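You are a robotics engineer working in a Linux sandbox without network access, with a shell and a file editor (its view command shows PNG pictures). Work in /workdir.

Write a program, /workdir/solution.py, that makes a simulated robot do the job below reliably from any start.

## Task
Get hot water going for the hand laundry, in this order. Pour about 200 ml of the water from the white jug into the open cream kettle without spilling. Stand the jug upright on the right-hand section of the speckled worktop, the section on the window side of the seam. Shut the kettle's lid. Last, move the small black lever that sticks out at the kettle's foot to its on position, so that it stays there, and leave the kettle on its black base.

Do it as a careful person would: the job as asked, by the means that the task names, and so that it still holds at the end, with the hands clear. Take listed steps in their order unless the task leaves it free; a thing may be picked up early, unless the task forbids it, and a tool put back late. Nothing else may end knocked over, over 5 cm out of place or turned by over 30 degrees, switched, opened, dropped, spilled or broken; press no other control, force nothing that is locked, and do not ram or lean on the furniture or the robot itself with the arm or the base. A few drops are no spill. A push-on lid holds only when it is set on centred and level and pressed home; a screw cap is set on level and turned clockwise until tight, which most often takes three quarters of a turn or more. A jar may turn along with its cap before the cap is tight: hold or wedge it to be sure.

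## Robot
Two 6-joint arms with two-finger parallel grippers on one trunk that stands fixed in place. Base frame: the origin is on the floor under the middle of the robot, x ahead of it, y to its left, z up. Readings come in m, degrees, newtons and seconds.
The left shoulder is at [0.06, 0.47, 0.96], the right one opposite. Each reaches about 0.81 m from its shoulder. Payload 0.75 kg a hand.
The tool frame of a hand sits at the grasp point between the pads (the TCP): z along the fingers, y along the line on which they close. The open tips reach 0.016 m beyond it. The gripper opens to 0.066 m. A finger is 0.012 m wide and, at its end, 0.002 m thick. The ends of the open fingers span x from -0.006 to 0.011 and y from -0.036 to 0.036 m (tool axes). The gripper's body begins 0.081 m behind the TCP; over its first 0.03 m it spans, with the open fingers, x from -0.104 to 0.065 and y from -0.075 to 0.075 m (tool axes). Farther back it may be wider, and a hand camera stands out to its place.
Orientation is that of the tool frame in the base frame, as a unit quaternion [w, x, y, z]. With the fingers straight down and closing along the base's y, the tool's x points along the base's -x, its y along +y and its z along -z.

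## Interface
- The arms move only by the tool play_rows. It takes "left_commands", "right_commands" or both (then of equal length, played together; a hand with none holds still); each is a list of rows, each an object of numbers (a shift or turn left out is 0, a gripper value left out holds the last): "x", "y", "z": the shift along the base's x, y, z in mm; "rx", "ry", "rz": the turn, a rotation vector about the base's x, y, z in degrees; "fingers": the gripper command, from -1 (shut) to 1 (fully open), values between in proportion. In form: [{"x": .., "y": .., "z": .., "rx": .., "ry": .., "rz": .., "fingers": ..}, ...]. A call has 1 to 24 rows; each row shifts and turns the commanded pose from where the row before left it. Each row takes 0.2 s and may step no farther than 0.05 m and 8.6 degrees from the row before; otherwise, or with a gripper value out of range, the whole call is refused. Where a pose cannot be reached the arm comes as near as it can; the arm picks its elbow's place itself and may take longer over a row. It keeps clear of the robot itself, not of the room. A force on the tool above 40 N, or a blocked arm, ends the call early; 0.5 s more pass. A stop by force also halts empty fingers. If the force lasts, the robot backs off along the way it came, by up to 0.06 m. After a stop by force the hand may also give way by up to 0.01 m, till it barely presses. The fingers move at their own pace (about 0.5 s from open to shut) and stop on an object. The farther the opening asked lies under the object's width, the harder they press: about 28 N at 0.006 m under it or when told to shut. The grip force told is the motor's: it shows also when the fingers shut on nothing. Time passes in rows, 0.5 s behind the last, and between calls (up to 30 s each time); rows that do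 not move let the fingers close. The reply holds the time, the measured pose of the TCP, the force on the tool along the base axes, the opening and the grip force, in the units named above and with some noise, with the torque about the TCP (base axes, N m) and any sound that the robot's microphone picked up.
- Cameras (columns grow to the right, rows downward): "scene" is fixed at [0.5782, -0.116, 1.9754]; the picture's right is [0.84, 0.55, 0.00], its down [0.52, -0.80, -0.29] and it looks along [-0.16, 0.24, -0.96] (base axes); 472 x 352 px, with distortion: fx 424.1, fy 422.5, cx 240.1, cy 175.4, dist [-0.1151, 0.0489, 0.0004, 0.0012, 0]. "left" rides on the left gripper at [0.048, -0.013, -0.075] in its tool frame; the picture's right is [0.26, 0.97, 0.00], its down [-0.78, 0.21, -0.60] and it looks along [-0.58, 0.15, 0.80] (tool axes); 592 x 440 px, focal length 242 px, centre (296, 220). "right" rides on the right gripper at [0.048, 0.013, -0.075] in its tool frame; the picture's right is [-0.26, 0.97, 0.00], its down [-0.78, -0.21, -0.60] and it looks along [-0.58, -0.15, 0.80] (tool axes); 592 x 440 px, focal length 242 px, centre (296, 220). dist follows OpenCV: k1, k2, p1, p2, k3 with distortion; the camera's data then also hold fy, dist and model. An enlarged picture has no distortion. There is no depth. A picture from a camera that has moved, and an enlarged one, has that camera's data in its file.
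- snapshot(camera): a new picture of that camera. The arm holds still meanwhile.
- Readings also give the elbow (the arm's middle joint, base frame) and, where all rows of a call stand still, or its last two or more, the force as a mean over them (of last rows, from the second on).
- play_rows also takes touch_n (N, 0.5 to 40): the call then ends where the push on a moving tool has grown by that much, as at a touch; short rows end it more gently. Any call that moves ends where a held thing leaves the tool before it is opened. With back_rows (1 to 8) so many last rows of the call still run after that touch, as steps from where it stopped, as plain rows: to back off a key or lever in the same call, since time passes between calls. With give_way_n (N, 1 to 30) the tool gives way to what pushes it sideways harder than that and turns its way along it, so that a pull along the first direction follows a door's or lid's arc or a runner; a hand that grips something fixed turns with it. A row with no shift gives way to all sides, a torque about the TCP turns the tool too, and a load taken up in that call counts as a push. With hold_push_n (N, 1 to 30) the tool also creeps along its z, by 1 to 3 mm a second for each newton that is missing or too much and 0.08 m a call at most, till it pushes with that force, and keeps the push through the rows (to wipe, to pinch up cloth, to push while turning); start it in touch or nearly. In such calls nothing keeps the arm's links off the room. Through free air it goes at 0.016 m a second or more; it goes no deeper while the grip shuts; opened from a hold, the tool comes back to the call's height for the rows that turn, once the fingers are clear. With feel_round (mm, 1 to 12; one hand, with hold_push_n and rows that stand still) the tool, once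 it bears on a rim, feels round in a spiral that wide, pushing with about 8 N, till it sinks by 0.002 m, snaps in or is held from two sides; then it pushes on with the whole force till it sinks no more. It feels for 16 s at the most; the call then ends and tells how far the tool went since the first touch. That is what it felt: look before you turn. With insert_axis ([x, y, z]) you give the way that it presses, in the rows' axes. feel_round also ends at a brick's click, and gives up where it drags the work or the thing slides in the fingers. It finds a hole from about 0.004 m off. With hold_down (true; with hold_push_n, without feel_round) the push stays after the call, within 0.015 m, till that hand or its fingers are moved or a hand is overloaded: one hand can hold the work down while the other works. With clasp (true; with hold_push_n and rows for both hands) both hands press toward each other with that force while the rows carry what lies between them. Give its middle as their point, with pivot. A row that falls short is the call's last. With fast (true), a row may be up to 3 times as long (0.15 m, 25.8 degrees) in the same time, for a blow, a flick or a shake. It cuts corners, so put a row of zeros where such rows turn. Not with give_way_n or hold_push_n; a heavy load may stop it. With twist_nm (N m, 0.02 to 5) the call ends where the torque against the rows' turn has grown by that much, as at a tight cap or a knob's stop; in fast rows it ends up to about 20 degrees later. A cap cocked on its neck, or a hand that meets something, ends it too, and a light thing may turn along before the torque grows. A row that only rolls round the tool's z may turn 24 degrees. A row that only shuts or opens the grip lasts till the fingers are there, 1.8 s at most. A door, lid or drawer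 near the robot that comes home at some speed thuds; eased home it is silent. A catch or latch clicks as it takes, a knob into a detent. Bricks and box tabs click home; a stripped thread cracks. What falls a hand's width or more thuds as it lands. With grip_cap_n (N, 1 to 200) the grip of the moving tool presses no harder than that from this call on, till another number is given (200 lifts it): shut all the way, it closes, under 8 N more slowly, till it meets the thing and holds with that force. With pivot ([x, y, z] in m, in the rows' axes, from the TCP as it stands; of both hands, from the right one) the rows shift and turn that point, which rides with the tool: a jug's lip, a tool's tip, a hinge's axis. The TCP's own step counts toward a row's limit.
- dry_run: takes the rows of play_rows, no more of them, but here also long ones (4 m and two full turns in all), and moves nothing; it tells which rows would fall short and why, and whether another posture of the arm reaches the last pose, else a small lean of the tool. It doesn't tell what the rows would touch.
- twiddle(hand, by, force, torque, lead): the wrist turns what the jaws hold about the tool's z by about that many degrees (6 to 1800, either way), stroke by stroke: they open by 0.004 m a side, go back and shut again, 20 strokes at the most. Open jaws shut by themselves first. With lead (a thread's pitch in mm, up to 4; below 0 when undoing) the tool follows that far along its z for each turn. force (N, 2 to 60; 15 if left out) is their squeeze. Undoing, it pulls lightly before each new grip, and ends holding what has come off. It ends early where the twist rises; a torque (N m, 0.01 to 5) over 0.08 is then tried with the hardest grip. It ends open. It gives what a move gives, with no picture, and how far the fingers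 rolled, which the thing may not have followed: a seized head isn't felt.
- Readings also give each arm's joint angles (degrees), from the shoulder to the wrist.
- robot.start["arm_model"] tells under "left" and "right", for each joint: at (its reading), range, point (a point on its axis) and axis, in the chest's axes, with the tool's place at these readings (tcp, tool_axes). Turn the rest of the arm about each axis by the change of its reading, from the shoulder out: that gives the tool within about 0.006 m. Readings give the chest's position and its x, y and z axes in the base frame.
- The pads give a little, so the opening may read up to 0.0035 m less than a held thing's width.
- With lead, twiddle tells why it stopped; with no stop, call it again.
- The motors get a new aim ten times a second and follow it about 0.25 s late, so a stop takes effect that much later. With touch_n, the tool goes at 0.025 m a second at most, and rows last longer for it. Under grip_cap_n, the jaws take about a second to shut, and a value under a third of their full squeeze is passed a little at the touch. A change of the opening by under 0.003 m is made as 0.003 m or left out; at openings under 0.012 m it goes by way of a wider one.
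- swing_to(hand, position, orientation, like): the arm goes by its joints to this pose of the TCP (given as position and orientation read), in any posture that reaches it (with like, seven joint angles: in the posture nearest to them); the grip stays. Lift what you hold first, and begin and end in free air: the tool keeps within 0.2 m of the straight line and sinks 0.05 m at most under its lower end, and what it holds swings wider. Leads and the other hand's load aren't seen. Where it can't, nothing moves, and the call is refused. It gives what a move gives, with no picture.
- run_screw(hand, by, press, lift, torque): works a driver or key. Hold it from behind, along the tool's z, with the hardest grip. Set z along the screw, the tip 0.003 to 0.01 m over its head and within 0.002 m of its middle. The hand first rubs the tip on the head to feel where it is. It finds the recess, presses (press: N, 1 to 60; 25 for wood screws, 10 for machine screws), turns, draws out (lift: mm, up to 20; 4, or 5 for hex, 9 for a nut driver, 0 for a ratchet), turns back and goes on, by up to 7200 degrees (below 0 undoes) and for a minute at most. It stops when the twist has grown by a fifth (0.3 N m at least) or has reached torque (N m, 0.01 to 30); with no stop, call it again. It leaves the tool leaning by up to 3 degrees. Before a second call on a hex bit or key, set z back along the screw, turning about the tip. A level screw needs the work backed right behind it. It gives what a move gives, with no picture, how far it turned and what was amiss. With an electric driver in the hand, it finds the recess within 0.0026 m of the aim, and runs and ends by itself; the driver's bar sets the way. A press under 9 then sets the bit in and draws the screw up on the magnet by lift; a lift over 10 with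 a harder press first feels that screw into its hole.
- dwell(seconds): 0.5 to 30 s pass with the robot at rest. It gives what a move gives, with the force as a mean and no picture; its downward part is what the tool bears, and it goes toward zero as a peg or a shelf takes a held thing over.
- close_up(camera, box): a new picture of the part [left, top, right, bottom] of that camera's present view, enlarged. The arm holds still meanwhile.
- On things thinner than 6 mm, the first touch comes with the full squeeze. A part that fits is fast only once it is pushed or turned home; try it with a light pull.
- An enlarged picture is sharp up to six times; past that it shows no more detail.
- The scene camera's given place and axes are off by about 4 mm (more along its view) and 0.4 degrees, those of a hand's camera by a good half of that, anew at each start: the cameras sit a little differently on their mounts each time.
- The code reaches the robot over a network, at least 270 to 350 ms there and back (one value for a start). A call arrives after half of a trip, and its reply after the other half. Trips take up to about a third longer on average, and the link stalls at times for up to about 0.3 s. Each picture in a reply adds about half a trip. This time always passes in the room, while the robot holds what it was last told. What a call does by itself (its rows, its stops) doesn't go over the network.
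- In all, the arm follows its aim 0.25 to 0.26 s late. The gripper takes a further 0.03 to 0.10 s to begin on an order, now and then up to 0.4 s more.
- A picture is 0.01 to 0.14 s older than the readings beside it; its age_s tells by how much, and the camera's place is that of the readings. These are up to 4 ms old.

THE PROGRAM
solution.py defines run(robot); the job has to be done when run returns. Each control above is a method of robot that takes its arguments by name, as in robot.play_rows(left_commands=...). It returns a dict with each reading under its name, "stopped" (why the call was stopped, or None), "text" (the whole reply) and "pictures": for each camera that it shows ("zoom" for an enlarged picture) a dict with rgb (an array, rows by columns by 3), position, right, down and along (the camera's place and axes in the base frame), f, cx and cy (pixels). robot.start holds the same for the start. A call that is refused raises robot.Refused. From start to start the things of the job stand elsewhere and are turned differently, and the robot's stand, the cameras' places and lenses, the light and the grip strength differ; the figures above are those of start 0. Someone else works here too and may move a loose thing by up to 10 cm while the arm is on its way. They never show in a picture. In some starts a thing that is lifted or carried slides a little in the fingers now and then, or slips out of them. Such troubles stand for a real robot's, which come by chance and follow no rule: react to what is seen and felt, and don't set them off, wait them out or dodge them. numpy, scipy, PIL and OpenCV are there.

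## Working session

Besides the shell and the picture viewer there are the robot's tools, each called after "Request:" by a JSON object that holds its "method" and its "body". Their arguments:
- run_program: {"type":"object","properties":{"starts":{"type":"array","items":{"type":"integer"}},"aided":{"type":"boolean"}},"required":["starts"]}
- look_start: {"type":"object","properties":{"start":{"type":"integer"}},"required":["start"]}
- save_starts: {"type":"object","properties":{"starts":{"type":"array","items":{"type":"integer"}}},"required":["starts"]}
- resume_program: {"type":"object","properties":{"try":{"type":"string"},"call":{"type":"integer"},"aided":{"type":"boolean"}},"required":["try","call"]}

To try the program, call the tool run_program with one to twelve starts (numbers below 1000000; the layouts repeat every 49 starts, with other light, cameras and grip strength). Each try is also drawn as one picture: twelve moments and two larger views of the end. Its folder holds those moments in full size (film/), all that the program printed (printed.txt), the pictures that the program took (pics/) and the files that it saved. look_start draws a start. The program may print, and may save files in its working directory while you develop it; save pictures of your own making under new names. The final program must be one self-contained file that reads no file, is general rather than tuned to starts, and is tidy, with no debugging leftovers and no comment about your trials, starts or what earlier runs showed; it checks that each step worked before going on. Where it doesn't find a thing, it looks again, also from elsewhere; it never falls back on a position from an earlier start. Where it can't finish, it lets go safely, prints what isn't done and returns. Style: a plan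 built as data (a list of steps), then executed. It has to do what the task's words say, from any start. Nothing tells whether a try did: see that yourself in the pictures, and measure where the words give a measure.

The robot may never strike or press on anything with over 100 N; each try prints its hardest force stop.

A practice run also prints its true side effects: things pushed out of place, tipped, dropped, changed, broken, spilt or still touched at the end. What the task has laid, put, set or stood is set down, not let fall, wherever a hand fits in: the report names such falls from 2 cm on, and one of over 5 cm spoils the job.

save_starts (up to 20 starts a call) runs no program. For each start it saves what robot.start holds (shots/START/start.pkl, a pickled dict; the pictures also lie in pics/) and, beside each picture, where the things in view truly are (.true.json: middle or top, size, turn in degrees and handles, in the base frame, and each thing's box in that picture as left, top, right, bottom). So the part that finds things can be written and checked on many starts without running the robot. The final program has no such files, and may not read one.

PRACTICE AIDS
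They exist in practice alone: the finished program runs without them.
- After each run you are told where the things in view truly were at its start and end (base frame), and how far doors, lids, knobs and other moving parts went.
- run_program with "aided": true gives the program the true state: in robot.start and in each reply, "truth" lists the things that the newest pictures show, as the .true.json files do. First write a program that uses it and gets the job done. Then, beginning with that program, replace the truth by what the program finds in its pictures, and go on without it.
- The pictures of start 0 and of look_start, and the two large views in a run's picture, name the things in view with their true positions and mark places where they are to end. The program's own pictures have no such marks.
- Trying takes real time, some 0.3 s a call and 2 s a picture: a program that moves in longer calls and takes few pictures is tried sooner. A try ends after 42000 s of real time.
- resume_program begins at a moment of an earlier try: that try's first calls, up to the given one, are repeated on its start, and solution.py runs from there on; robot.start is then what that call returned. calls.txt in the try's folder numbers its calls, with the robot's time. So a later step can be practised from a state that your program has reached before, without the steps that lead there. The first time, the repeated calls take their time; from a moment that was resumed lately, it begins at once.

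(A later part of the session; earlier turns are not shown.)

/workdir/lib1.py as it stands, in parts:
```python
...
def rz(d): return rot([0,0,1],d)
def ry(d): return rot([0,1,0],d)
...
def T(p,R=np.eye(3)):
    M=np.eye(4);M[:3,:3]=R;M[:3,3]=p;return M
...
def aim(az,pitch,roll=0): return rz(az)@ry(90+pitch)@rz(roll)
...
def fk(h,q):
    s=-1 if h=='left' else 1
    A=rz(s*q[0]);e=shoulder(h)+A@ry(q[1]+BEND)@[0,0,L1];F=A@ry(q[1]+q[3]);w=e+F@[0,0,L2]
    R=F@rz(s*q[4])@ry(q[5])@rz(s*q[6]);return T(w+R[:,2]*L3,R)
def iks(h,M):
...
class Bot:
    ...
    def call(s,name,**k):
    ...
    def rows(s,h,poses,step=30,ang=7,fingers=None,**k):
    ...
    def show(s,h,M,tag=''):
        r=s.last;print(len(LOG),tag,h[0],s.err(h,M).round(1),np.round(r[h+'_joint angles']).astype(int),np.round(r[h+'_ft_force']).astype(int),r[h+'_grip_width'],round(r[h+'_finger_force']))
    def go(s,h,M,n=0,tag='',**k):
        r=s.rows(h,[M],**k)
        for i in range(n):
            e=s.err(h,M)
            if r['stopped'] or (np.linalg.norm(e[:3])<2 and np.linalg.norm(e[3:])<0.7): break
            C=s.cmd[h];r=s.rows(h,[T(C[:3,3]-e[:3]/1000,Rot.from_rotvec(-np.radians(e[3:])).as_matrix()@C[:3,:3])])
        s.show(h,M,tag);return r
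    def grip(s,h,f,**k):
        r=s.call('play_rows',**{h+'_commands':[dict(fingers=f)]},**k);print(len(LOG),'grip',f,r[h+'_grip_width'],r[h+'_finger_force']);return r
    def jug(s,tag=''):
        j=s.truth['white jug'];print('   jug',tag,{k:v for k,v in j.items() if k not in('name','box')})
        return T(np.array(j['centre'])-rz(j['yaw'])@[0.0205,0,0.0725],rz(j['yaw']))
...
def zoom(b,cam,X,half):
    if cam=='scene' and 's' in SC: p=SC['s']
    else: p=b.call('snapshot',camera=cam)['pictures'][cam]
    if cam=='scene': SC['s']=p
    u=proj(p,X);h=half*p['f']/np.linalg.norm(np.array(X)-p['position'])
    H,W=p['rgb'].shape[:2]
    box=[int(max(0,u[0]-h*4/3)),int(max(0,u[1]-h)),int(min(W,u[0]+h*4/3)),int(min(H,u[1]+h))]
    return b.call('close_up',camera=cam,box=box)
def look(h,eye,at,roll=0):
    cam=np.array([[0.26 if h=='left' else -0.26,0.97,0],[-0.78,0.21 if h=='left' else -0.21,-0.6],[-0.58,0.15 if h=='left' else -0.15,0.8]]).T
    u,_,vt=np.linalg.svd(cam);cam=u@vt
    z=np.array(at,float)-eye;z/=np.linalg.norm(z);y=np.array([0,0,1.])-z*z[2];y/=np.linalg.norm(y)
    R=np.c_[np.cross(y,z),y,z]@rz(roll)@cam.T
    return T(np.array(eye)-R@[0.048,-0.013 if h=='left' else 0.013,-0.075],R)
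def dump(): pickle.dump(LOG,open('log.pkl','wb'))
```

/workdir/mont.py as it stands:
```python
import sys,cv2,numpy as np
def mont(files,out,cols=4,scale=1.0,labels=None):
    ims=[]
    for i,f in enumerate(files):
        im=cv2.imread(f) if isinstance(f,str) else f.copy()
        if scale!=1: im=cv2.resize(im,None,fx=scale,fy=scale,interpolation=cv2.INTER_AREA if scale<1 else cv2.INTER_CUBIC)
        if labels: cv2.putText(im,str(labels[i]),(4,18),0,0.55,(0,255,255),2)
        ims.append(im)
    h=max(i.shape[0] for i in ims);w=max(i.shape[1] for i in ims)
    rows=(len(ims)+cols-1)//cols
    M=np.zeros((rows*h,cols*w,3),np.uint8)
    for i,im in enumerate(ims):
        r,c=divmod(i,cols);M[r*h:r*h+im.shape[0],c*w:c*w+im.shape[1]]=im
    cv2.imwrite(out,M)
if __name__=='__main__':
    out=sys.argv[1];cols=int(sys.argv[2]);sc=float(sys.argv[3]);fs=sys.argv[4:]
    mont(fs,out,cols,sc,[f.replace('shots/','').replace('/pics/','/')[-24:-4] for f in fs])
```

```bash
cd /workdir; cat lib1.py > solution.py; cat >> solution.py <<'E'
def run(robot):
    b=Bot(robot)
    J=b.jug()
    b.go('right',look('right',[0.30,-0.24,0.98],[0.45,0.05,0.88]))
    def test(G,opening,back):
        J=b.jug();M=J@G
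        b.go('left',T([0,0,0.1])@M@T([0,0,-back]),fingers=opening)
        b.go('left',M@T([0,0,-back]),1)
        b.go('left',M,2,'at',step=15)
        b.call('snapshot',camera='left')
        b.grip('left',-1);zoom(b,'right',J[:3,3]+[0,0.02,0.1],0.14);b.jug('gripped')
        b.go('left',T([0,0,0.06])@M,1,'lifted',step=10)
        b.call('snapshot',camera='left');zoom(b,'right',J[:3,3]+[0,0.02,0.15],0.14);b.jug('lifted')
        b.call('dwell',seconds=10);zoom(b,'scene',J[:3,3]+[0,0,0.15],0.14);b.jug('waited')
        b.go('left',T([0,0,-0.005])@M,0,'down',step=6)
        b.grip('left',opening);b.go('left',M@T([0,0,-back]),step=15);b.go('left',T([0,0,0.1])@M@T([0,0,-back]))
        zoom(b,'scene',J[:3,3]+[0,0,0.1],0.14)
    test(T([0.092,0,0.095],aim(180+60,20))@T([0,0,0.005]),0.2,0.06)
    test(T([0.090,0,0.125],aim(180,25))@T([0,0,0.01]),0.6,0.06)
    test(T([0,0,0],rz(45))@T([0.058,0,0.125],ry(4)@aim(-90,45)),0.2,0.07)
    dump()
E
```

```text
(no output)
```

Request:
{"method": "run_program", "body": {"starts": [0], "aided": true}}

```text
start 0: the program ran to its end; ended at 124 s after 68 calls; force stops 0; side effects: none; picture: runs/006_start0/film.png
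truly, at the start (base frame, m): white jug middle [0.445, 0.015, 0.843], turned 112.0 degrees; kettle middle [0.57, 0.246, 0.884], turned -90.0 degrees; wash cupboard worktop top [0.559, -0.012, 0.77], turned -90.0 degrees; kettle lid middle [0.571, 0.224, 1.042], turned to 81.8 degrees (shut 0.0, open 82.0); kettle switch middle [0.473, 0.222, 0.808], turned to 0.0 degrees (shut 0.0, open 14.0)
truly, at the end (base frame, m): white jug middle [0.457, 0.015, 0.843], turned 101.0 degrees; kettle middle [0.57, 0.246, 0.884], turned -90.0 degrees; wash cupboard worktop top [0.559, -0.012, 0.77], turned -90.0 degrees; kettle lid middle [0.571, 0.224, 1.042], turned to 81.8 degrees (shut 0.0, open 82.0); kettle switch middle [0.473, 0.222, 0.808], turned to 0.0 degrees (shut 0.0, open 14.0); sponge middle [0.55, -0.15, 0.786]; wash cupboard drawer middle [0.495, -0.012, 0.641], slid to 0.0 (shut 0.0, open 0.415); kettle base middle [0.57, 0.277, 0.781], turned -90.0 degrees; shower gel bottle middle [0.75, -0.2, 0.858], turned -80.0 degrees; shampoo bottle middle [0.75, -0.1, 0.867], turned -98.0 degrees
truly, parts that move: kettle lid turns from 0 (shut) to 82 (open) degrees: 81.8 at the start, 81.8 to 81.8 on the way, 81.8 at the end; kettle switch turns from 0 (shut) to 14 (open) degrees: 0 at the start, 0 to 0 on the way, 0 at the end; wash cupboard drawer slides from 0 (shut) to 415 (open) mm: 0 at the start, 0 to 0 on the way, 0 at the end; shower gel bottle flip lid turns from 0 (shut) to 150 (open) degrees: -0 at the start, -0 to -0 on the way, -0 at the end; top drawer unit drawer slides from 0 (shut) to 415 (open) mm: 0 at the start, 0 to 0 on the way, 0 at the end
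0   0  33 -59 119 113] [ 1 -9  4] 0.0397 0
    49 play_rows ["left hand out of reach, approached as far as the arm can: row 5 (row 5: the arm would meet the robot's body; short by 0.014 m and 2.0 degrees)", 'the left wrist leant on something, up to 9 N']
    50 play_rows ['left hand out of reach, approached as far as the arm can: row 5 (row 5: joint 2 at its end (1 is at the shoulder); short by 0.012 m and 3.0 degrees)', 'the left forearm leant on something, up to 8 N']
    51 play_rows ['left hand out of reach, approached as far as the arm can: row 1 (row 1: joint 2 at its end (1 is at the shoulder); short by 0.015 m and 4.0 degrees)']
51 at l [-25.4  14.1 -20.5   8.5  -2.6  -2.8] [ 68  71   0  21 -48 114 114] [-1  0  2] 0.0396 0
53 grip -1 0.0 21.5
   jug gripped {'centre': [0.457, 0.015, 0.843], 'size': [0.161, 0.12, 0.145], 'yaw': 101.0, 'tilt': 0, 'foot_top_z': [0.77, 0.915]}
    56 play_rows ["left hand out of reach, approached as far as the arm can: row 12 (row 12: the arm would meet the robot's body; short by 0.006 m and 2.0 degrees)", 'the left wrist leant on something, up to 10 N']
    57 play_rows ['left hand out of reach, approached as far as the arm can: row 6 (row 6: joint 2 at its end (1 is at the shoulder); short by 0.019 m and 5.0 degrees)', 'the left wrist leant on something, up to 10 N']
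57 lifted l [-34.6  14.6 -28.8  11.5  -3.5  -4.1] [ 70  70   0  15 -54 120 105] [-3 12  2] 0.0 22
   jug lifted {'centre': [0.457, 0.015, 0.843], 'size': [0.161, 0.12, 0.145], 'yaw': 101.0, 'tilt': 0, 'foot_top_z': [0.77, 0.915]}
   jug waited {'centre': [0.457, 0.015, 0.843], 'size': [0.161, 0.12, 0.145], 'yaw': 101.0, 'tilt': 0, 'foot_top_z': [0.77, 0.915]}
    63 play_rows ["left hand out of reach, approached as far as the arm can: row 22 (row 22: the arm would meet the robot's body; short by 0.005 m and 1.0 degrees)"]
    64 play_rows ["left hand out of reach, approached as far as the arm can: row 1 (row 1: the arm would meet the robot's body; short by 0.006 m and 1.0 degrees)"]
64 down l [-92.   61.2 -60.7  35.6 -10.9 -10.6] [ 77  66   0  58 -59 114 124] [ 3 -5  2] 0.0 22
65 grip 0.2 0.04 0.0
66  l [-92.5  63.3 -63.3  36.2 -10.9 -10.5] [ 80  67   0  43 -63 123 113] [-4 32  7] 0.04 0
    67 play_rows ['left hand out of reach, approached as far as the arm can: row 4 (row 4: joint 5 at its end (1 is at the shoulder); short by 0.018 m and 0.0 degrees)']
67  l [ -91.6   61.9 -100.    37.8  -10.4  -11.5] [ 80  61   0  44 -68 126 104] [  6 -32  -7] 0.04 0
```

```bash
cd /workdir; head -42 runs/006_start0/printed.txt | cut -c1-220; python3 - <<'E'
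import cv2,pickle
from mont import mont
L=pickle.load(open('runs/006_start0/log.pkl','rb'))
ims=[];lab=[]
for i,(n,k,r) in enumerate(L[:45]):
    if n=='close_up' and k['camera']=='right' or n=='snapshot' and k['camera']=='left':
        ims.append(cv2.rotate(list(r['pictures'].values())[0]['rgb'][...,::-1],cv2.ROTATE_180));lab.append(i+1)
mont(ims,'v/a.png',4,0.75,lab)
E
```

```text
   jug  {'centre': [0.445, 0.015, 0.843], 'size': [0.161, 0.12, 0.145], 'yaw': 112.0, 'tilt': 0, 'foot_top_z': [0.77, 0.915]}
1  r [-0.9 -4.2  0.9 -0.  -0.  -0.2] [ 41  -4   0 124  27  28 -57] [ 0 -2  5] 0.066 0
   jug  {'centre': [0.445, 0.015, 0.843], 'size': [0.161, 0.12, 0.145], 'yaw': 112.0, 'tilt': 0, 'foot_top_z': [0.77, 0.915]}
2  l [-1.2  0.4  5.7 -0.4  0.3 -0.3] [ 71  14   0 112 -88  57 121] [ 2 -2  6] 0.04 0
4  l [-1.1  2.3 -2.9  0.4 -0.   0. ] [  71   29    0  115 -100   58  142] [-4 10  5] 0.04 0
6 at l [ 0.6 -1.  -0.4 -0.   0.   0. ] [  64   36    0  107 -105   54  141] [-8 13  6] 0.04 0
8 grip -1 0.0082 28.3
   jug gripped {'centre': [0.446, 0.013, 0.843], 'size': [0.161, 0.12, 0.145], 'yaw': 112.0, 'tilt': 0, 'foot_top_z': [0.77, 0.915]}
12 lifted l [-0.1  1.7 -6.6  1.   0.5 -0.2] [ 64  27   0 108 -99  52 130] [ -1   2 -14] 0.0082 29
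   jug lifted {'centre': [0.443, 0.016, 0.892], 'size': [0.161, 0.12, 0.145], 'yaw': 112.0, 'tilt': 4, 'foot_top_z': [0.813, 0.971]}
   jug waited {'centre': [0.443, 0.016, 0.892], 'size': [0.161, 0.12, 0.145], 'yaw': 111.0, 'tilt': 5, 'foot_top_z': [0.812, 0.971]}
19 down l [-1.7  2.8  3.8 -0.3 -0.1 -0.3] [  64   35    0  108 -106   54  143] [-2  5  8] 0.0082 29
20 grip 0.2 0.0391 0.1
21  l [ -0.3   3.4 -15.1   1.6   0.6  -0.6] [  71   30    0  115 -101   58  142] [  6 -12 -11] 0.0391 0
22  l [ -0.1   5.1 -17.9   2.5   0.4  -0.5] [ 71  17   0 114 -90  57 122] [ -1   2 -10] 0.0391 0
   jug  {'centre': [0.44, 0.016, 0.843], 'size': [0.161, 0.12, 0.145], 'yaw': 111.0, 'tilt': 0, 'foot_top_z': [0.77, 0.915]}
    24 play_rows ['left hand out of reach, approached as far as the arm can: row 7 (row 7: joint 4, 6 at its end (1 is at the shoulder); short by 0.007 m and 7.0 degrees)']
24  l [-13.7 -13.9 -22.4  -0.3  -0.7  21.6] [  48    1    0  126 -175   13  175] [  9 -13  -6] 0.053 0
    26 play_rows ['left hand out of reach, approached as far as the arm can: row 1 (row 1: joint 4, 6 at its end (1 is at the shoulder); short by 0.006 m and 6.0 degrees)']
26  l [-14.6 -12.8  -6.2  -0.8  -2.2  22. ] [  49   14    0  131 -176   32  176] [ 4 -2  8] 0.053 0
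    28 play_rows ['left hand out of reach, approached as far as the arm can: row 5 (row 5: joint 4, 6 at its end (1 is at the shoulder); short by 0.006 m and 6.0 degrees)']
    29 play_rows ['left hand out of reach, approached as far as the arm can: row 1 (row 1: joint 4, 6 at its end (1 is at the shoulder); short by 0.01 m and 7.0 degrees)']
29 at l [-15.6 -13.2 -23.5   0.9  -1.3  20. ] [  51   26    0  120 -175   31  175] [ 10 -12 -10] 0.053 0
31 grip -1 0.0 21.0
   jug gripped {'centre': [0.449, 0.015, 0.843], 'size': [0.161, 0.12, 0.145], 'yaw': 103.0, 'tilt': 0, 'foot_top_z': [0.77, 0.915]}
    35 play_rows ['left hand out of reach, approached as far as the arm can: row 10 (row 10: joint 4, 6 at its end (1 is at the shoulder); short by 0.006 m and 5.0 degrees)']
35 lifted l [-14.6 -14.6 -24.2   1.7  -0.4  19.7] [  51   17    0  118 -174   19  174] [  8 -14  -9] 0.0 21
   jug lifted {'centre': [0.449, 0.015, 0.843], 'size': [0.161, 0.12, 0.145], 'yaw': 103.0, 'tilt': 0, 'foot_top_z': [0.77, 0.915]}
   jug waited {'centre': [0.449, 0.015, 0.843], 'size': [0.161, 0.12, 0.145], 'yaw': 103.0, 'tilt': 0, 'foot_top_z': [0.77, 0.915]}
41 down l [-70.4 -57.1 -55.9   0.1 -11.1 101.1] [ 77  70   0  45 -67 101 116] [-6 31  8] 0.0 22
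42 grip 0.6 0.0527 0.1
43  l [-70.2 -56.  -71.5   2.1 -12.7 101.2] [ 78  56   0  70 -64  98 126] [  6 -24 -11] 0.0527 0
44  l [-71.  -58.2 -75.4   2.6 -12.7 101. ] [ 78  46   0  71 -66 102 116] [ 0  3 -8] 0.0527 0
   jug  {'centre': [0.449, 0.015, 0.843], 'size': [0.161, 0.12, 0.145], 'yaw': 103.0, 'tilt': 0, 'foot_top_z': [0.77, 0.915]}
    46 play_rows ['left hand out of reach, approached as far as the arm can: row 4 (row 4: joint 5 at its end (1 is at the shoulder); short by 0.008 m and 6.0 degrees)']
46  l [-52.2  56.9 -80.6  26.6  -7.7  -7.4] [ 76  65   0  26 -66 125 100] [0 0 4] 0.0397 0
    48 play_rows ['left hand out of reach, approached as far as the arm can: row 1 (row 1: joint 2 at its end (1 is at the shoulder); short by 0.022 m and 6.0 degrees)']
48  l [-51.4  59.8 -75.7  26.3  -7.9  -7. ] [ 75  70   0  33 -59 119 113] [ 1 -9  4] 0.0397 0
    49 play_rows ["left hand out of reach, approached as far as the arm can: row 5 (row 5: the arm would meet the robot's body; short by 0.014 m and 2.0 degrees)", 'the left wrist leant on something, up to 9 N']
    50 play_rows ['left hand out of reach, approached as far as the arm can: row 5 (row 5: joint 2 at its end (1 is at the shoulder); short by 0.012 m and 3.0 degrees)', 'the left forearm leant on something, up to 8 N']
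    51 play_rows ['left hand out of reach, approached as far as the arm can: row 1 (row 1: joint 2 at its end (1 is at the shoulder); short by 0.015 m and 4.0 degrees)']
51 at l [-25.4  14.1 -20.5   8.5  -2.6  -2.8] [ 68  71   0  21 -48 114 114] [-1  0  2] 0.0396 0
```

View /workdir/v/a.png

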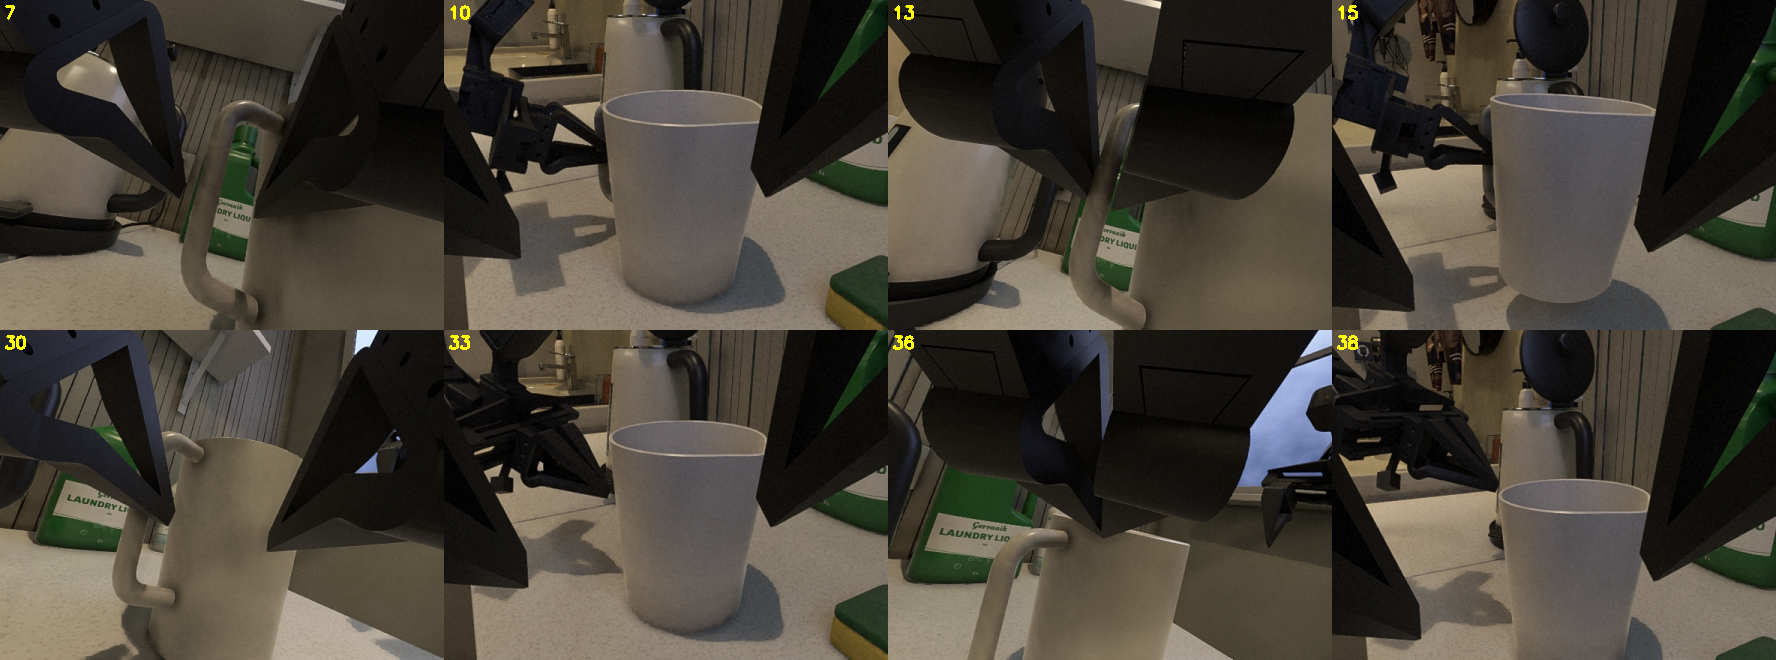

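```bash
cd /workdir
cat >> lib1.py <<'E'
def travel(b,h,M,n=0,tag='',**k):
    q0=iks(h,b.cmd[h])[0];q1=iks(h,M)[0]
    N=int(np.ceil(np.abs(q1-q0).max()/3))+1
    b.rows(h,[fk(h,q0+(q1-q0)*(i+1)/N) for i in range(N)],**k)
    if n: b.go(h,M,n,tag)
    else: b.show(h,M,tag)
E
cat > plan1.py <<'E'
from lib1 import *
G=T([0.092,0,0.095],aim(180+70,20))@T([0,0,0.005])
def pourpose(c,d,th):
    Rj=rz(d+180)@ry(-th)
    back=np.interp(th,[0,30,55,90],[0.10,0.06,0.022,0.018]);up=np.interp(th,[0,30,55,80],[0.07,0.07,0.05,0.035])
    lip=np.array([c[0],c[1],0.982+up])-rz(d)@[back,0,0]
    return T(lip-Rj@[-0.07,0,0.145],Rj)
if __name__=='__main__':
  for c in((0.57,0.277),(0.52,0.227),(0.52,0.277)):
    print(c)
    for J in [T([c[0]-0.14,0.0,0.77],rz(112)),T([c[0]-0.18,0.05,0.9],rz(112)),T([c[0]-0.18,c[1],0.9],rz(125))]+[pourpose(c,-55,th) for th in(0,30,60,75,85)]:
        print((J@G)[:3,3].round(3),iks('left',J@G)[0].round())
  for roll in (0,90,-90,140,-140):
    M=look('right',np.array([0.36,0.02,1.15]),[0.55,0.3,1.0],roll);print(roll,M[:3,3].round(2),[q.round() for q in iks('right',M)[:1]])
  for az,p,r in((55,20,0),(60,10,0),(50,20,90)):
    M=T([0.38,0.03,1.13],aim(az,p,r));print([q.round() for q in iks('right',M)[:1]])
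E
python3 plan1.py
```

```text
(0.57, 0.277)
[0.4   0.085 0.863] [ 69.  37.   0. 103. -91.  63. 137.]
[0.36  0.135 0.993] [ 72.  12.   0. 115. -83.  65. 122.]
[0.342 0.354 0.993] [ 59. -17.   0. 149. -85.  65. 129.]
[0.424 0.493 1.   ] [   8.  -20.    0.  150. -129.   28.  141.]
[0.445 0.464 1.087] [ 22. -19.   0. 126. -68.  47.  55.]
[0.49  0.399 1.142] [ 33.  -0.   0.  96. -64.  76.  23.]
[0.51  0.371 1.162] [ 36.  10.   0.  81. -66.  87.   7.]
[0.525 0.348 1.172] [ 38.  18.   0.  69. -70.  93.  -4.]
(0.52, 0.227)
[0.35  0.085 0.863] [ 75.  35.   0. 107. -87.  67. 140.]
[0.31  0.135 0.993] [ 80.  10.   0. 118. -79.  71. 124.]
[0.292 0.304 0.993] [ 77. -11.   0. 144. -74.  78. 131.]
[0.374 0.443 1.   ] [  30.  -27.    0.  155. -102.   43.  125.]
[0.395 0.414 1.087] [ 38. -23.   0. 129. -67.  62.  62.]
[0.44  0.349 1.142] [ 44.  -2.   0.  97. -64.  86.  29.]
[0.46  0.321 1.162] [ 46.   9.   0.  82. -66.  95.  12.]
[0.475 0.298 1.172] [ 47.  17.   0.  70. -70. 101.  -1.]
(0.52, 0.277)
[0.35  0.085 0.863] [ 75.  35.   0. 107. -87.  67. 140.]
[0.31  0.135 0.993] [ 80.  10.   0. 118. -79.  71. 124.]
[0.292 0.354 0.993] [ 73. -21.   0. 153. -76.  75. 130.]
[0.374 0.493 1.   ] [  11.  -32.    0.  158. -119.   28.  131.]
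[0.395 0.464 1.087] [ 27. -29.   0. 133. -66.  53.  55.]
[0.44  0.399 1.142] [ 38.  -8.   0. 104. -64.  80.  26.]
[0.46  0.371 1.162] [ 40.   2.   0.  91. -66.  90.  11.]
[0.475 0.348 1.172] [ 42.  10.   0.  80. -69.  96.   1.]
0 [0.41 0.09 1.11] []
90 [0.4  0.09 1.11] [array([46., 34.,  0., 56., 65., 52., 16.])]
-90 [0.41 0.09 1.11] [array([ 71.,  37.,   0.,  50., -66.,  58., -46.])]
140 [0.4  0.09 1.12] [array([ 50.,  28.,   0.,  81., 128.,  37.,  -3.])]
-140 [0.41 0.09 1.12] [array([  68.,   29.,    0.,   79., -122.,   41.,  -33.])]
[array([ 58.,  10.,   0.,  89., -17.,  11.,  18.])]
[array([  56.,    9.,    0.,   96.,  146.,    7., -147.])]
[array([ 61.,  10.,   0.,  89., -42.,  15., 135.])]
```

```bash
cd /workdir; cat lib1.py > solution.py; sed -n '2,7p' plan1.py >> solution.py; cat >> solution.py <<'E'
def run(robot):
    b=Bot(robot)
    J=b.jug();M=J@G;c=(0.57,0.277)
    travel(b,'left',T([0,0,0.1])@M@T([0,0,-0.06]),fingers=0.2)
    b.go('left',M@T([0,0,-0.06]),1)
    b.go('left',M,2,'at',step=15)
    b.grip('left',-1)
    b.go('left',T([0,0,0.05])@M,0,'lifted',step=10)
    b.rows('left',[T([c[0]-0.18,0.05,0.9],rz(112))@G,T([c[0]-0.18,c[1],0.9],rz(125))@G,pourpose(c,-55,0)@G],step=15)
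    travel(b,'right',look('right',np.array([0.36,0.02,1.17]),[0.55,0.3,1.1],100))
    b.rows('left',[pourpose(c,-55,t)@G for t in range(5,51,5)],ang=3)
    for th in (50,55,58,61,64,67,70,73,76):
        P=pourpose(c,-55,th)
        b.go('left',P@G,1 if th==50 else 0,'th%d'%th,ang=1)
        zoom(b,'right',[0.54,0.3,1.04],0.13);b.jug()
        if th in(50,64,76): zoom(b,'scene',[0.54,0.32,1.05],0.14);b.call('snapshot',camera='left')
        b.call('dwell',seconds=2)
        if th>=64: zoom(b,'right',[0.54,0.3,1.04],0.13)
    b.rows('left',[pourpose(c,-55,t)@G for t in range(70,-1,-5)],ang=5)
    b.rows('left',[T([c[0]-0.18,c[1],0.9],rz(125))@G,T([c[0]-0.18,0.05,0.85],rz(112))@G],step=15)
    zoom(b,'scene',[c[0]-0.18,0.05,0.95],0.1);b.jug()
    dump()
E
```

```text
(no output)
```

Request:
{"method": "run_program", "body": {"starts": [0], "aided": true}}

```text
start 0: the program ran to its end; ended at 107 s after 71 calls; force stops 0; side effects: jug is still touched; picture: runs/007_start0/film.png
truly, at the start (base frame, m): white jug middle [0.445, 0.015, 0.843], turned 112.0 degrees; kettle middle [0.57, 0.246, 0.884], turned -90.0 degrees; wash cupboard worktop top [0.559, -0.012, 0.77], turned -90.0 degrees; kettle lid middle [0.571, 0.224, 1.042], turned to 81.8 degrees (shut 0.0, open 82.0); kettle switch middle [0.473, 0.222, 0.808], turned to 0.0 degrees (shut 0.0, open 14.0)
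truly, at the end (base frame, m): white jug middle [0.377, 0.076, 0.917], turned 110.0 degrees; kettle middle [0.57, 0.246, 0.884], turned -90.0 degrees; wash cupboard worktop top [0.559, -0.012, 0.77], turned -90.0 degrees; kettle lid middle [0.571, 0.224, 1.042], turned to 81.8 degrees (shut 0.0, open 82.0); kettle switch middle [0.473, 0.222, 0.808], turned to 0.0 degrees (shut 0.0, open 14.0); kettle base middle [0.57, 0.277, 0.781], turned -90.0 degrees; sponge middle [0.55, -0.15, 0.786]; laundry detergent middle [0.75, 0.05, 0.911], turned -90.0 degrees; kettle cord middle [0.748, 0.21, 0.82]; nail brush middle [0.74, 0.195, 1.387], turned -10.0 degrees
truly, parts that move: kettle lid turns from 0 (shut) to 82 (open) degrees: 81.8 at the start, 81.8 to 81.8 on the way, 81.8 at the end; kettle switch turns from 0 (shut) to 14 (open) degrees: 0 at the start, 0 to 0 on the way, 0 at the end; wash cupboard drawer slides from 0 (shut) to 415 (open) mm: 0 at the start, 0 to 0 on the way, 0 at the end; top drawer unit drawer slides from 0 (shut) to 415 (open) mm: 0 at the start, 0 to 0 on the way, 0 at the end; shower gel bottle flip lid turns from 0 (shut) to 150 (open) degrees: -0 at the start, -0 to -0 on the way, -0 at the end; spray bottle trigger turns from 0 (shut) to 20 (open) degrees: -0 at the start, -0 to -0 on the way, -0 at the end
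 0.4 -0.3 -0.3] [ 73  34   0 105 -88  66 136] [-1  4  5] 0.04 0
6 at l [ 1.  -0.8  0.1 -0.3 -0.4  0. ] [ 66  39   0 100 -93  61 136] [-7 14  7] 0.04 0
7 grip -1 0.0082 27.8
8 lifted l [ -2.3   5.5 -25.7   3.2   0.8  -0.6] [ 66  34   0 101 -90  60 128] [  8 -17 -14] 0.0082 28
12  r [  0.1  -0.5 -10.1  -1.3   0.6  -0.7] [46 32  0 63 88 45 -1] [-12 -15  -3] 0.066 0
15 th50 l [-0.2  0.5 -1.2  0.2  0.7  0.3] [ 30  -7   0 106 -63  68  33] [-12   9  -9] 0.0082 28
   jug  {'centre': [0.486, 0.394, 1.057], 'size': [0.161, 0.12, 0.145], 'yaw': 122.0, 'tilt': 53, 'foot_top_z': [0.949, 1.165]}
22 th55 l [-2.9  2.6 -6.  -0.3  1.3 -0.7] [ 31  -4   0 102 -62  70  27] [-10   6  -8] 0.0082 28
   jug  {'centre': [0.488, 0.387, 1.058], 'size': [0.161, 0.12, 0.145], 'yaw': 119.0, 'tilt': 58, 'foot_top_z': [0.95, 1.166]}
26 th58 l [-2.2  2.  -7.8 -0.6  1.3 -0.9] [ 32  -2   0  99 -62  72  24] [-13  10 -12] 0.0082 28
   jug  {'centre': [0.49, 0.384, 1.061], 'size': [0.161, 0.12, 0.145], 'yaw': 118.0, 'tilt': 61, 'foot_top_z': [0.954, 1.168]}
30 th61 l [-3.   2.  -7.8 -0.7  1.2 -1. ] [ 32   0   0  96 -63  75  22] [-13  11 -11] 0.0082 28
   jug  {'centre': [0.492, 0.382, 1.064], 'size': [0.161, 0.12, 0.145], 'yaw': 118.0, 'tilt': 64, 'foot_top_z': [0.958, 1.17]}
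34 th64 l [-3.3  2.4 -7.4 -0.7  1.2 -0.7] [ 33   2   0  94 -63  78  19] [-13  11 -10] 0.0082 27
   jug  {'centre': [0.493, 0.38, 1.069], 'size': [0.161, 0.12, 0.145], 'yaw': 117.0, 'tilt': 67, 'foot_top_z': [0.964, 1.173]}
42 th67 l [-2.9  3.2 -6.7 -0.7  1.  -1. ] [ 34   3   0  90 -64  80  15] [-14  10  -9] 0.0082 28
   jug  {'centre': [0.495, 0.378, 1.074], 'size': [0.161, 0.12, 0.145], 'yaw': 116.0, 'tilt': 70, 'foot_top_z': [0.971, 1.176]}
48 th70 l [-2.5  1.9 -7.1 -0.8  1.1 -1.1] [ 34   5   0  88 -64  82  12] [-13  12 -11] 0.008 28
   jug  {'centre': [0.498, 0.374, 1.076], 'size': [0.161, 0.12, 0.145], 'yaw': 115.0, 'tilt': 72, 'foot_top_z': [0.975, 1.176]}
54 th73 l [-1.9  2.  -5.8 -0.8  1.1 -0.9] [ 35   8   0  84 -65  84   9] [-15  12 -10] 0.008 28
   jug  {'centre': [0.501, 0.371, 1.081], 'size': [0.161, 0.12, 0.145], 'yaw': 113.0, 'tilt': 75, 'foot_top_z': [0.982, 1.179]}
60 th76 l [-0.9  1.7 -5.9 -1.   1.4 -0.8] [ 36  10   0  80 -65  86   6] [-15  12 -10] 0.008 28
   jug  {'centre': [0.503, 0.368, 1.083], 'size': [0.161, 0.12, 0.145], 'yaw': 110.0, 'tilt': 78, 'foot_top_z': [0.987, 1.18]}
   jug  {'centre': [0.377, 0.076, 0.917], 'size': [0.161, 0.12, 0.145], 'yaw': 110.0, 'tilt': 4, 'foot_top_z': [0.838, 0.996]}
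```

```bash
cd /workdir; python3 - <<'E'
import cv2,pickle
from mont import mont
L=pickle.load(open('runs/007_start0/log.pkl','rb'))
ims=[];lab=[]
for i,(n,k,r) in enumerate(L):
    if n=='close_up' or n=='snapshot' and k['camera']=='left':
        im=list(r['pictures'].values())[0]['rgb'][...,::-1]
        if k['camera']=='right': im=cv2.rotate(im,cv2.ROTATE_90_COUNTERCLOCKWISE)[76:516]
        ims.append(im);lab.append(i+1)
print(lab)
sel=[0,1,2,5,6,9,10,12,14,16,17,18,19,20]
mont([ims[i] for i in sel if i<len(ims)],'v/a.png',5,0.66,[lab[i] for i in sel if i<len(ims)])
E
```

```text
[17, 19, 20, 24, 28, 32, 36, 37, 38, 41, 44, 47, 50, 53, 56, 59, 62, 63, 64, 67, 71]
```

View /workdir/v/a.png

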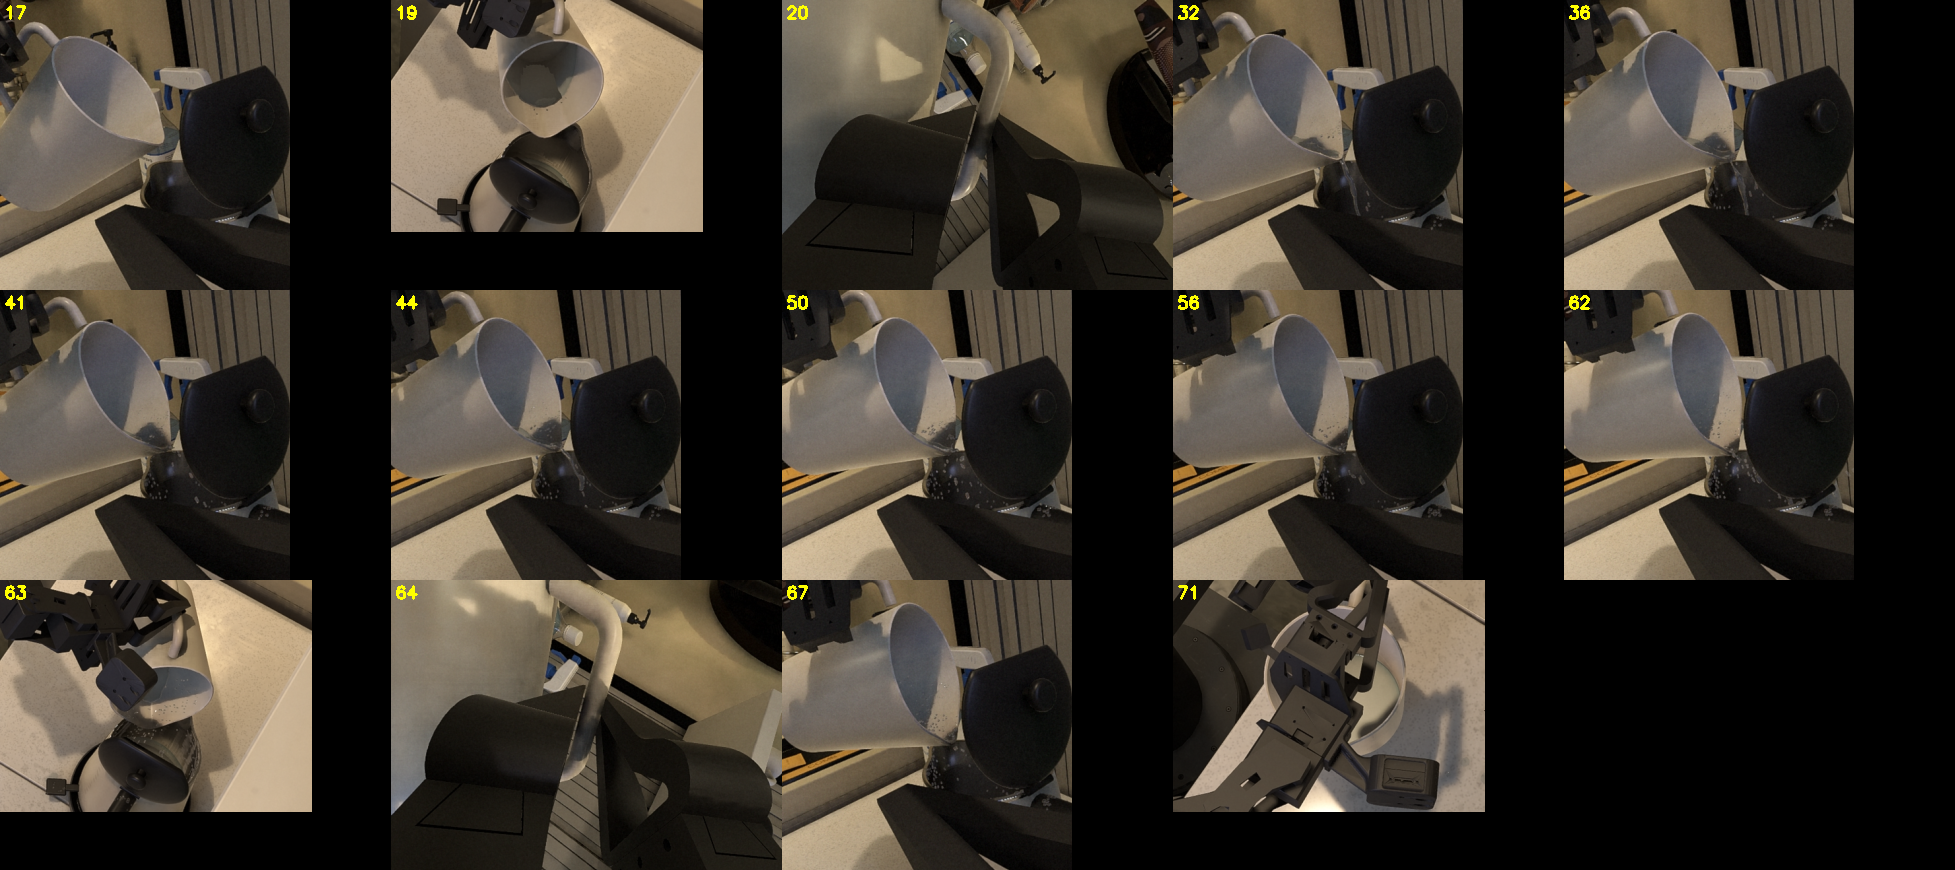

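```bash
cd /workdir; python3 - <<'E'
import cv2,pickle
from mont import mont
L=pickle.load(open('runs/007_start0/log.pkl','rb'))
ims=[];lab=[]
for i in (28,32,37,44,62,67):
    n,k,r=L[i-1]
    im=list(r['pictures'].values())[0]['rgb'][...,::-1]
    if k['camera']=='right': im=cv2.rotate(im,cv2.ROTATE_90_COUNTERCLOCKWISE)[160:460,130:]
    else: im=im[50:,100:400]
    ims.append(cv2.convertScaleAbs(im,alpha=1.5));lab.append(i)
mont(ims,'v/a.png',3,1.8,lab)
E
```

```text
(no output)
```

View /workdir/v/a.png

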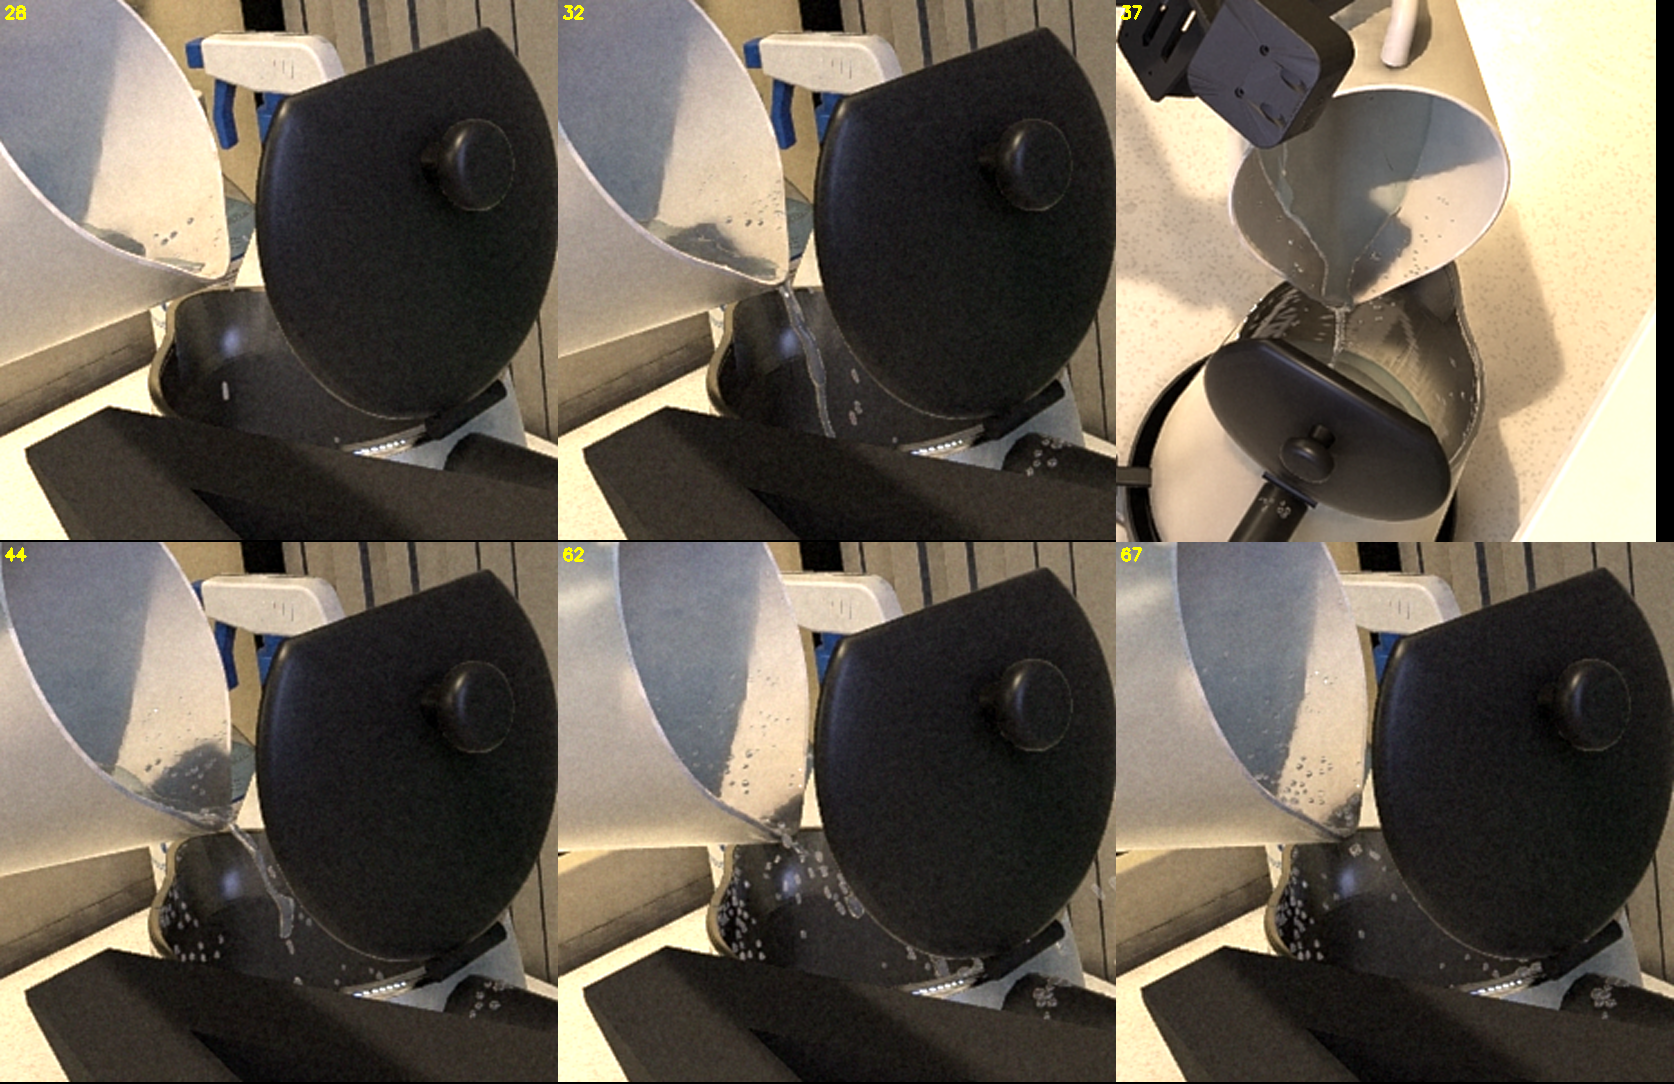

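```bash
cd /workdir
python3 - <<'E'
from geo import *
from mont import mont
ims=[];S=[8, 17, 21, 26, 32, 33]
for s in S:
    st,L=pickle.load(open(f'runs/005_start{s}/log.pkl','rb'))
    ims.append(cv2.convertScaleAbs(L[1][2]['pictures']['zoom']['rgb'][...,::-1],alpha=1.4))
mont(ims,'v/a.png',3,1.3,S)
E
```

```text
(no output)
```

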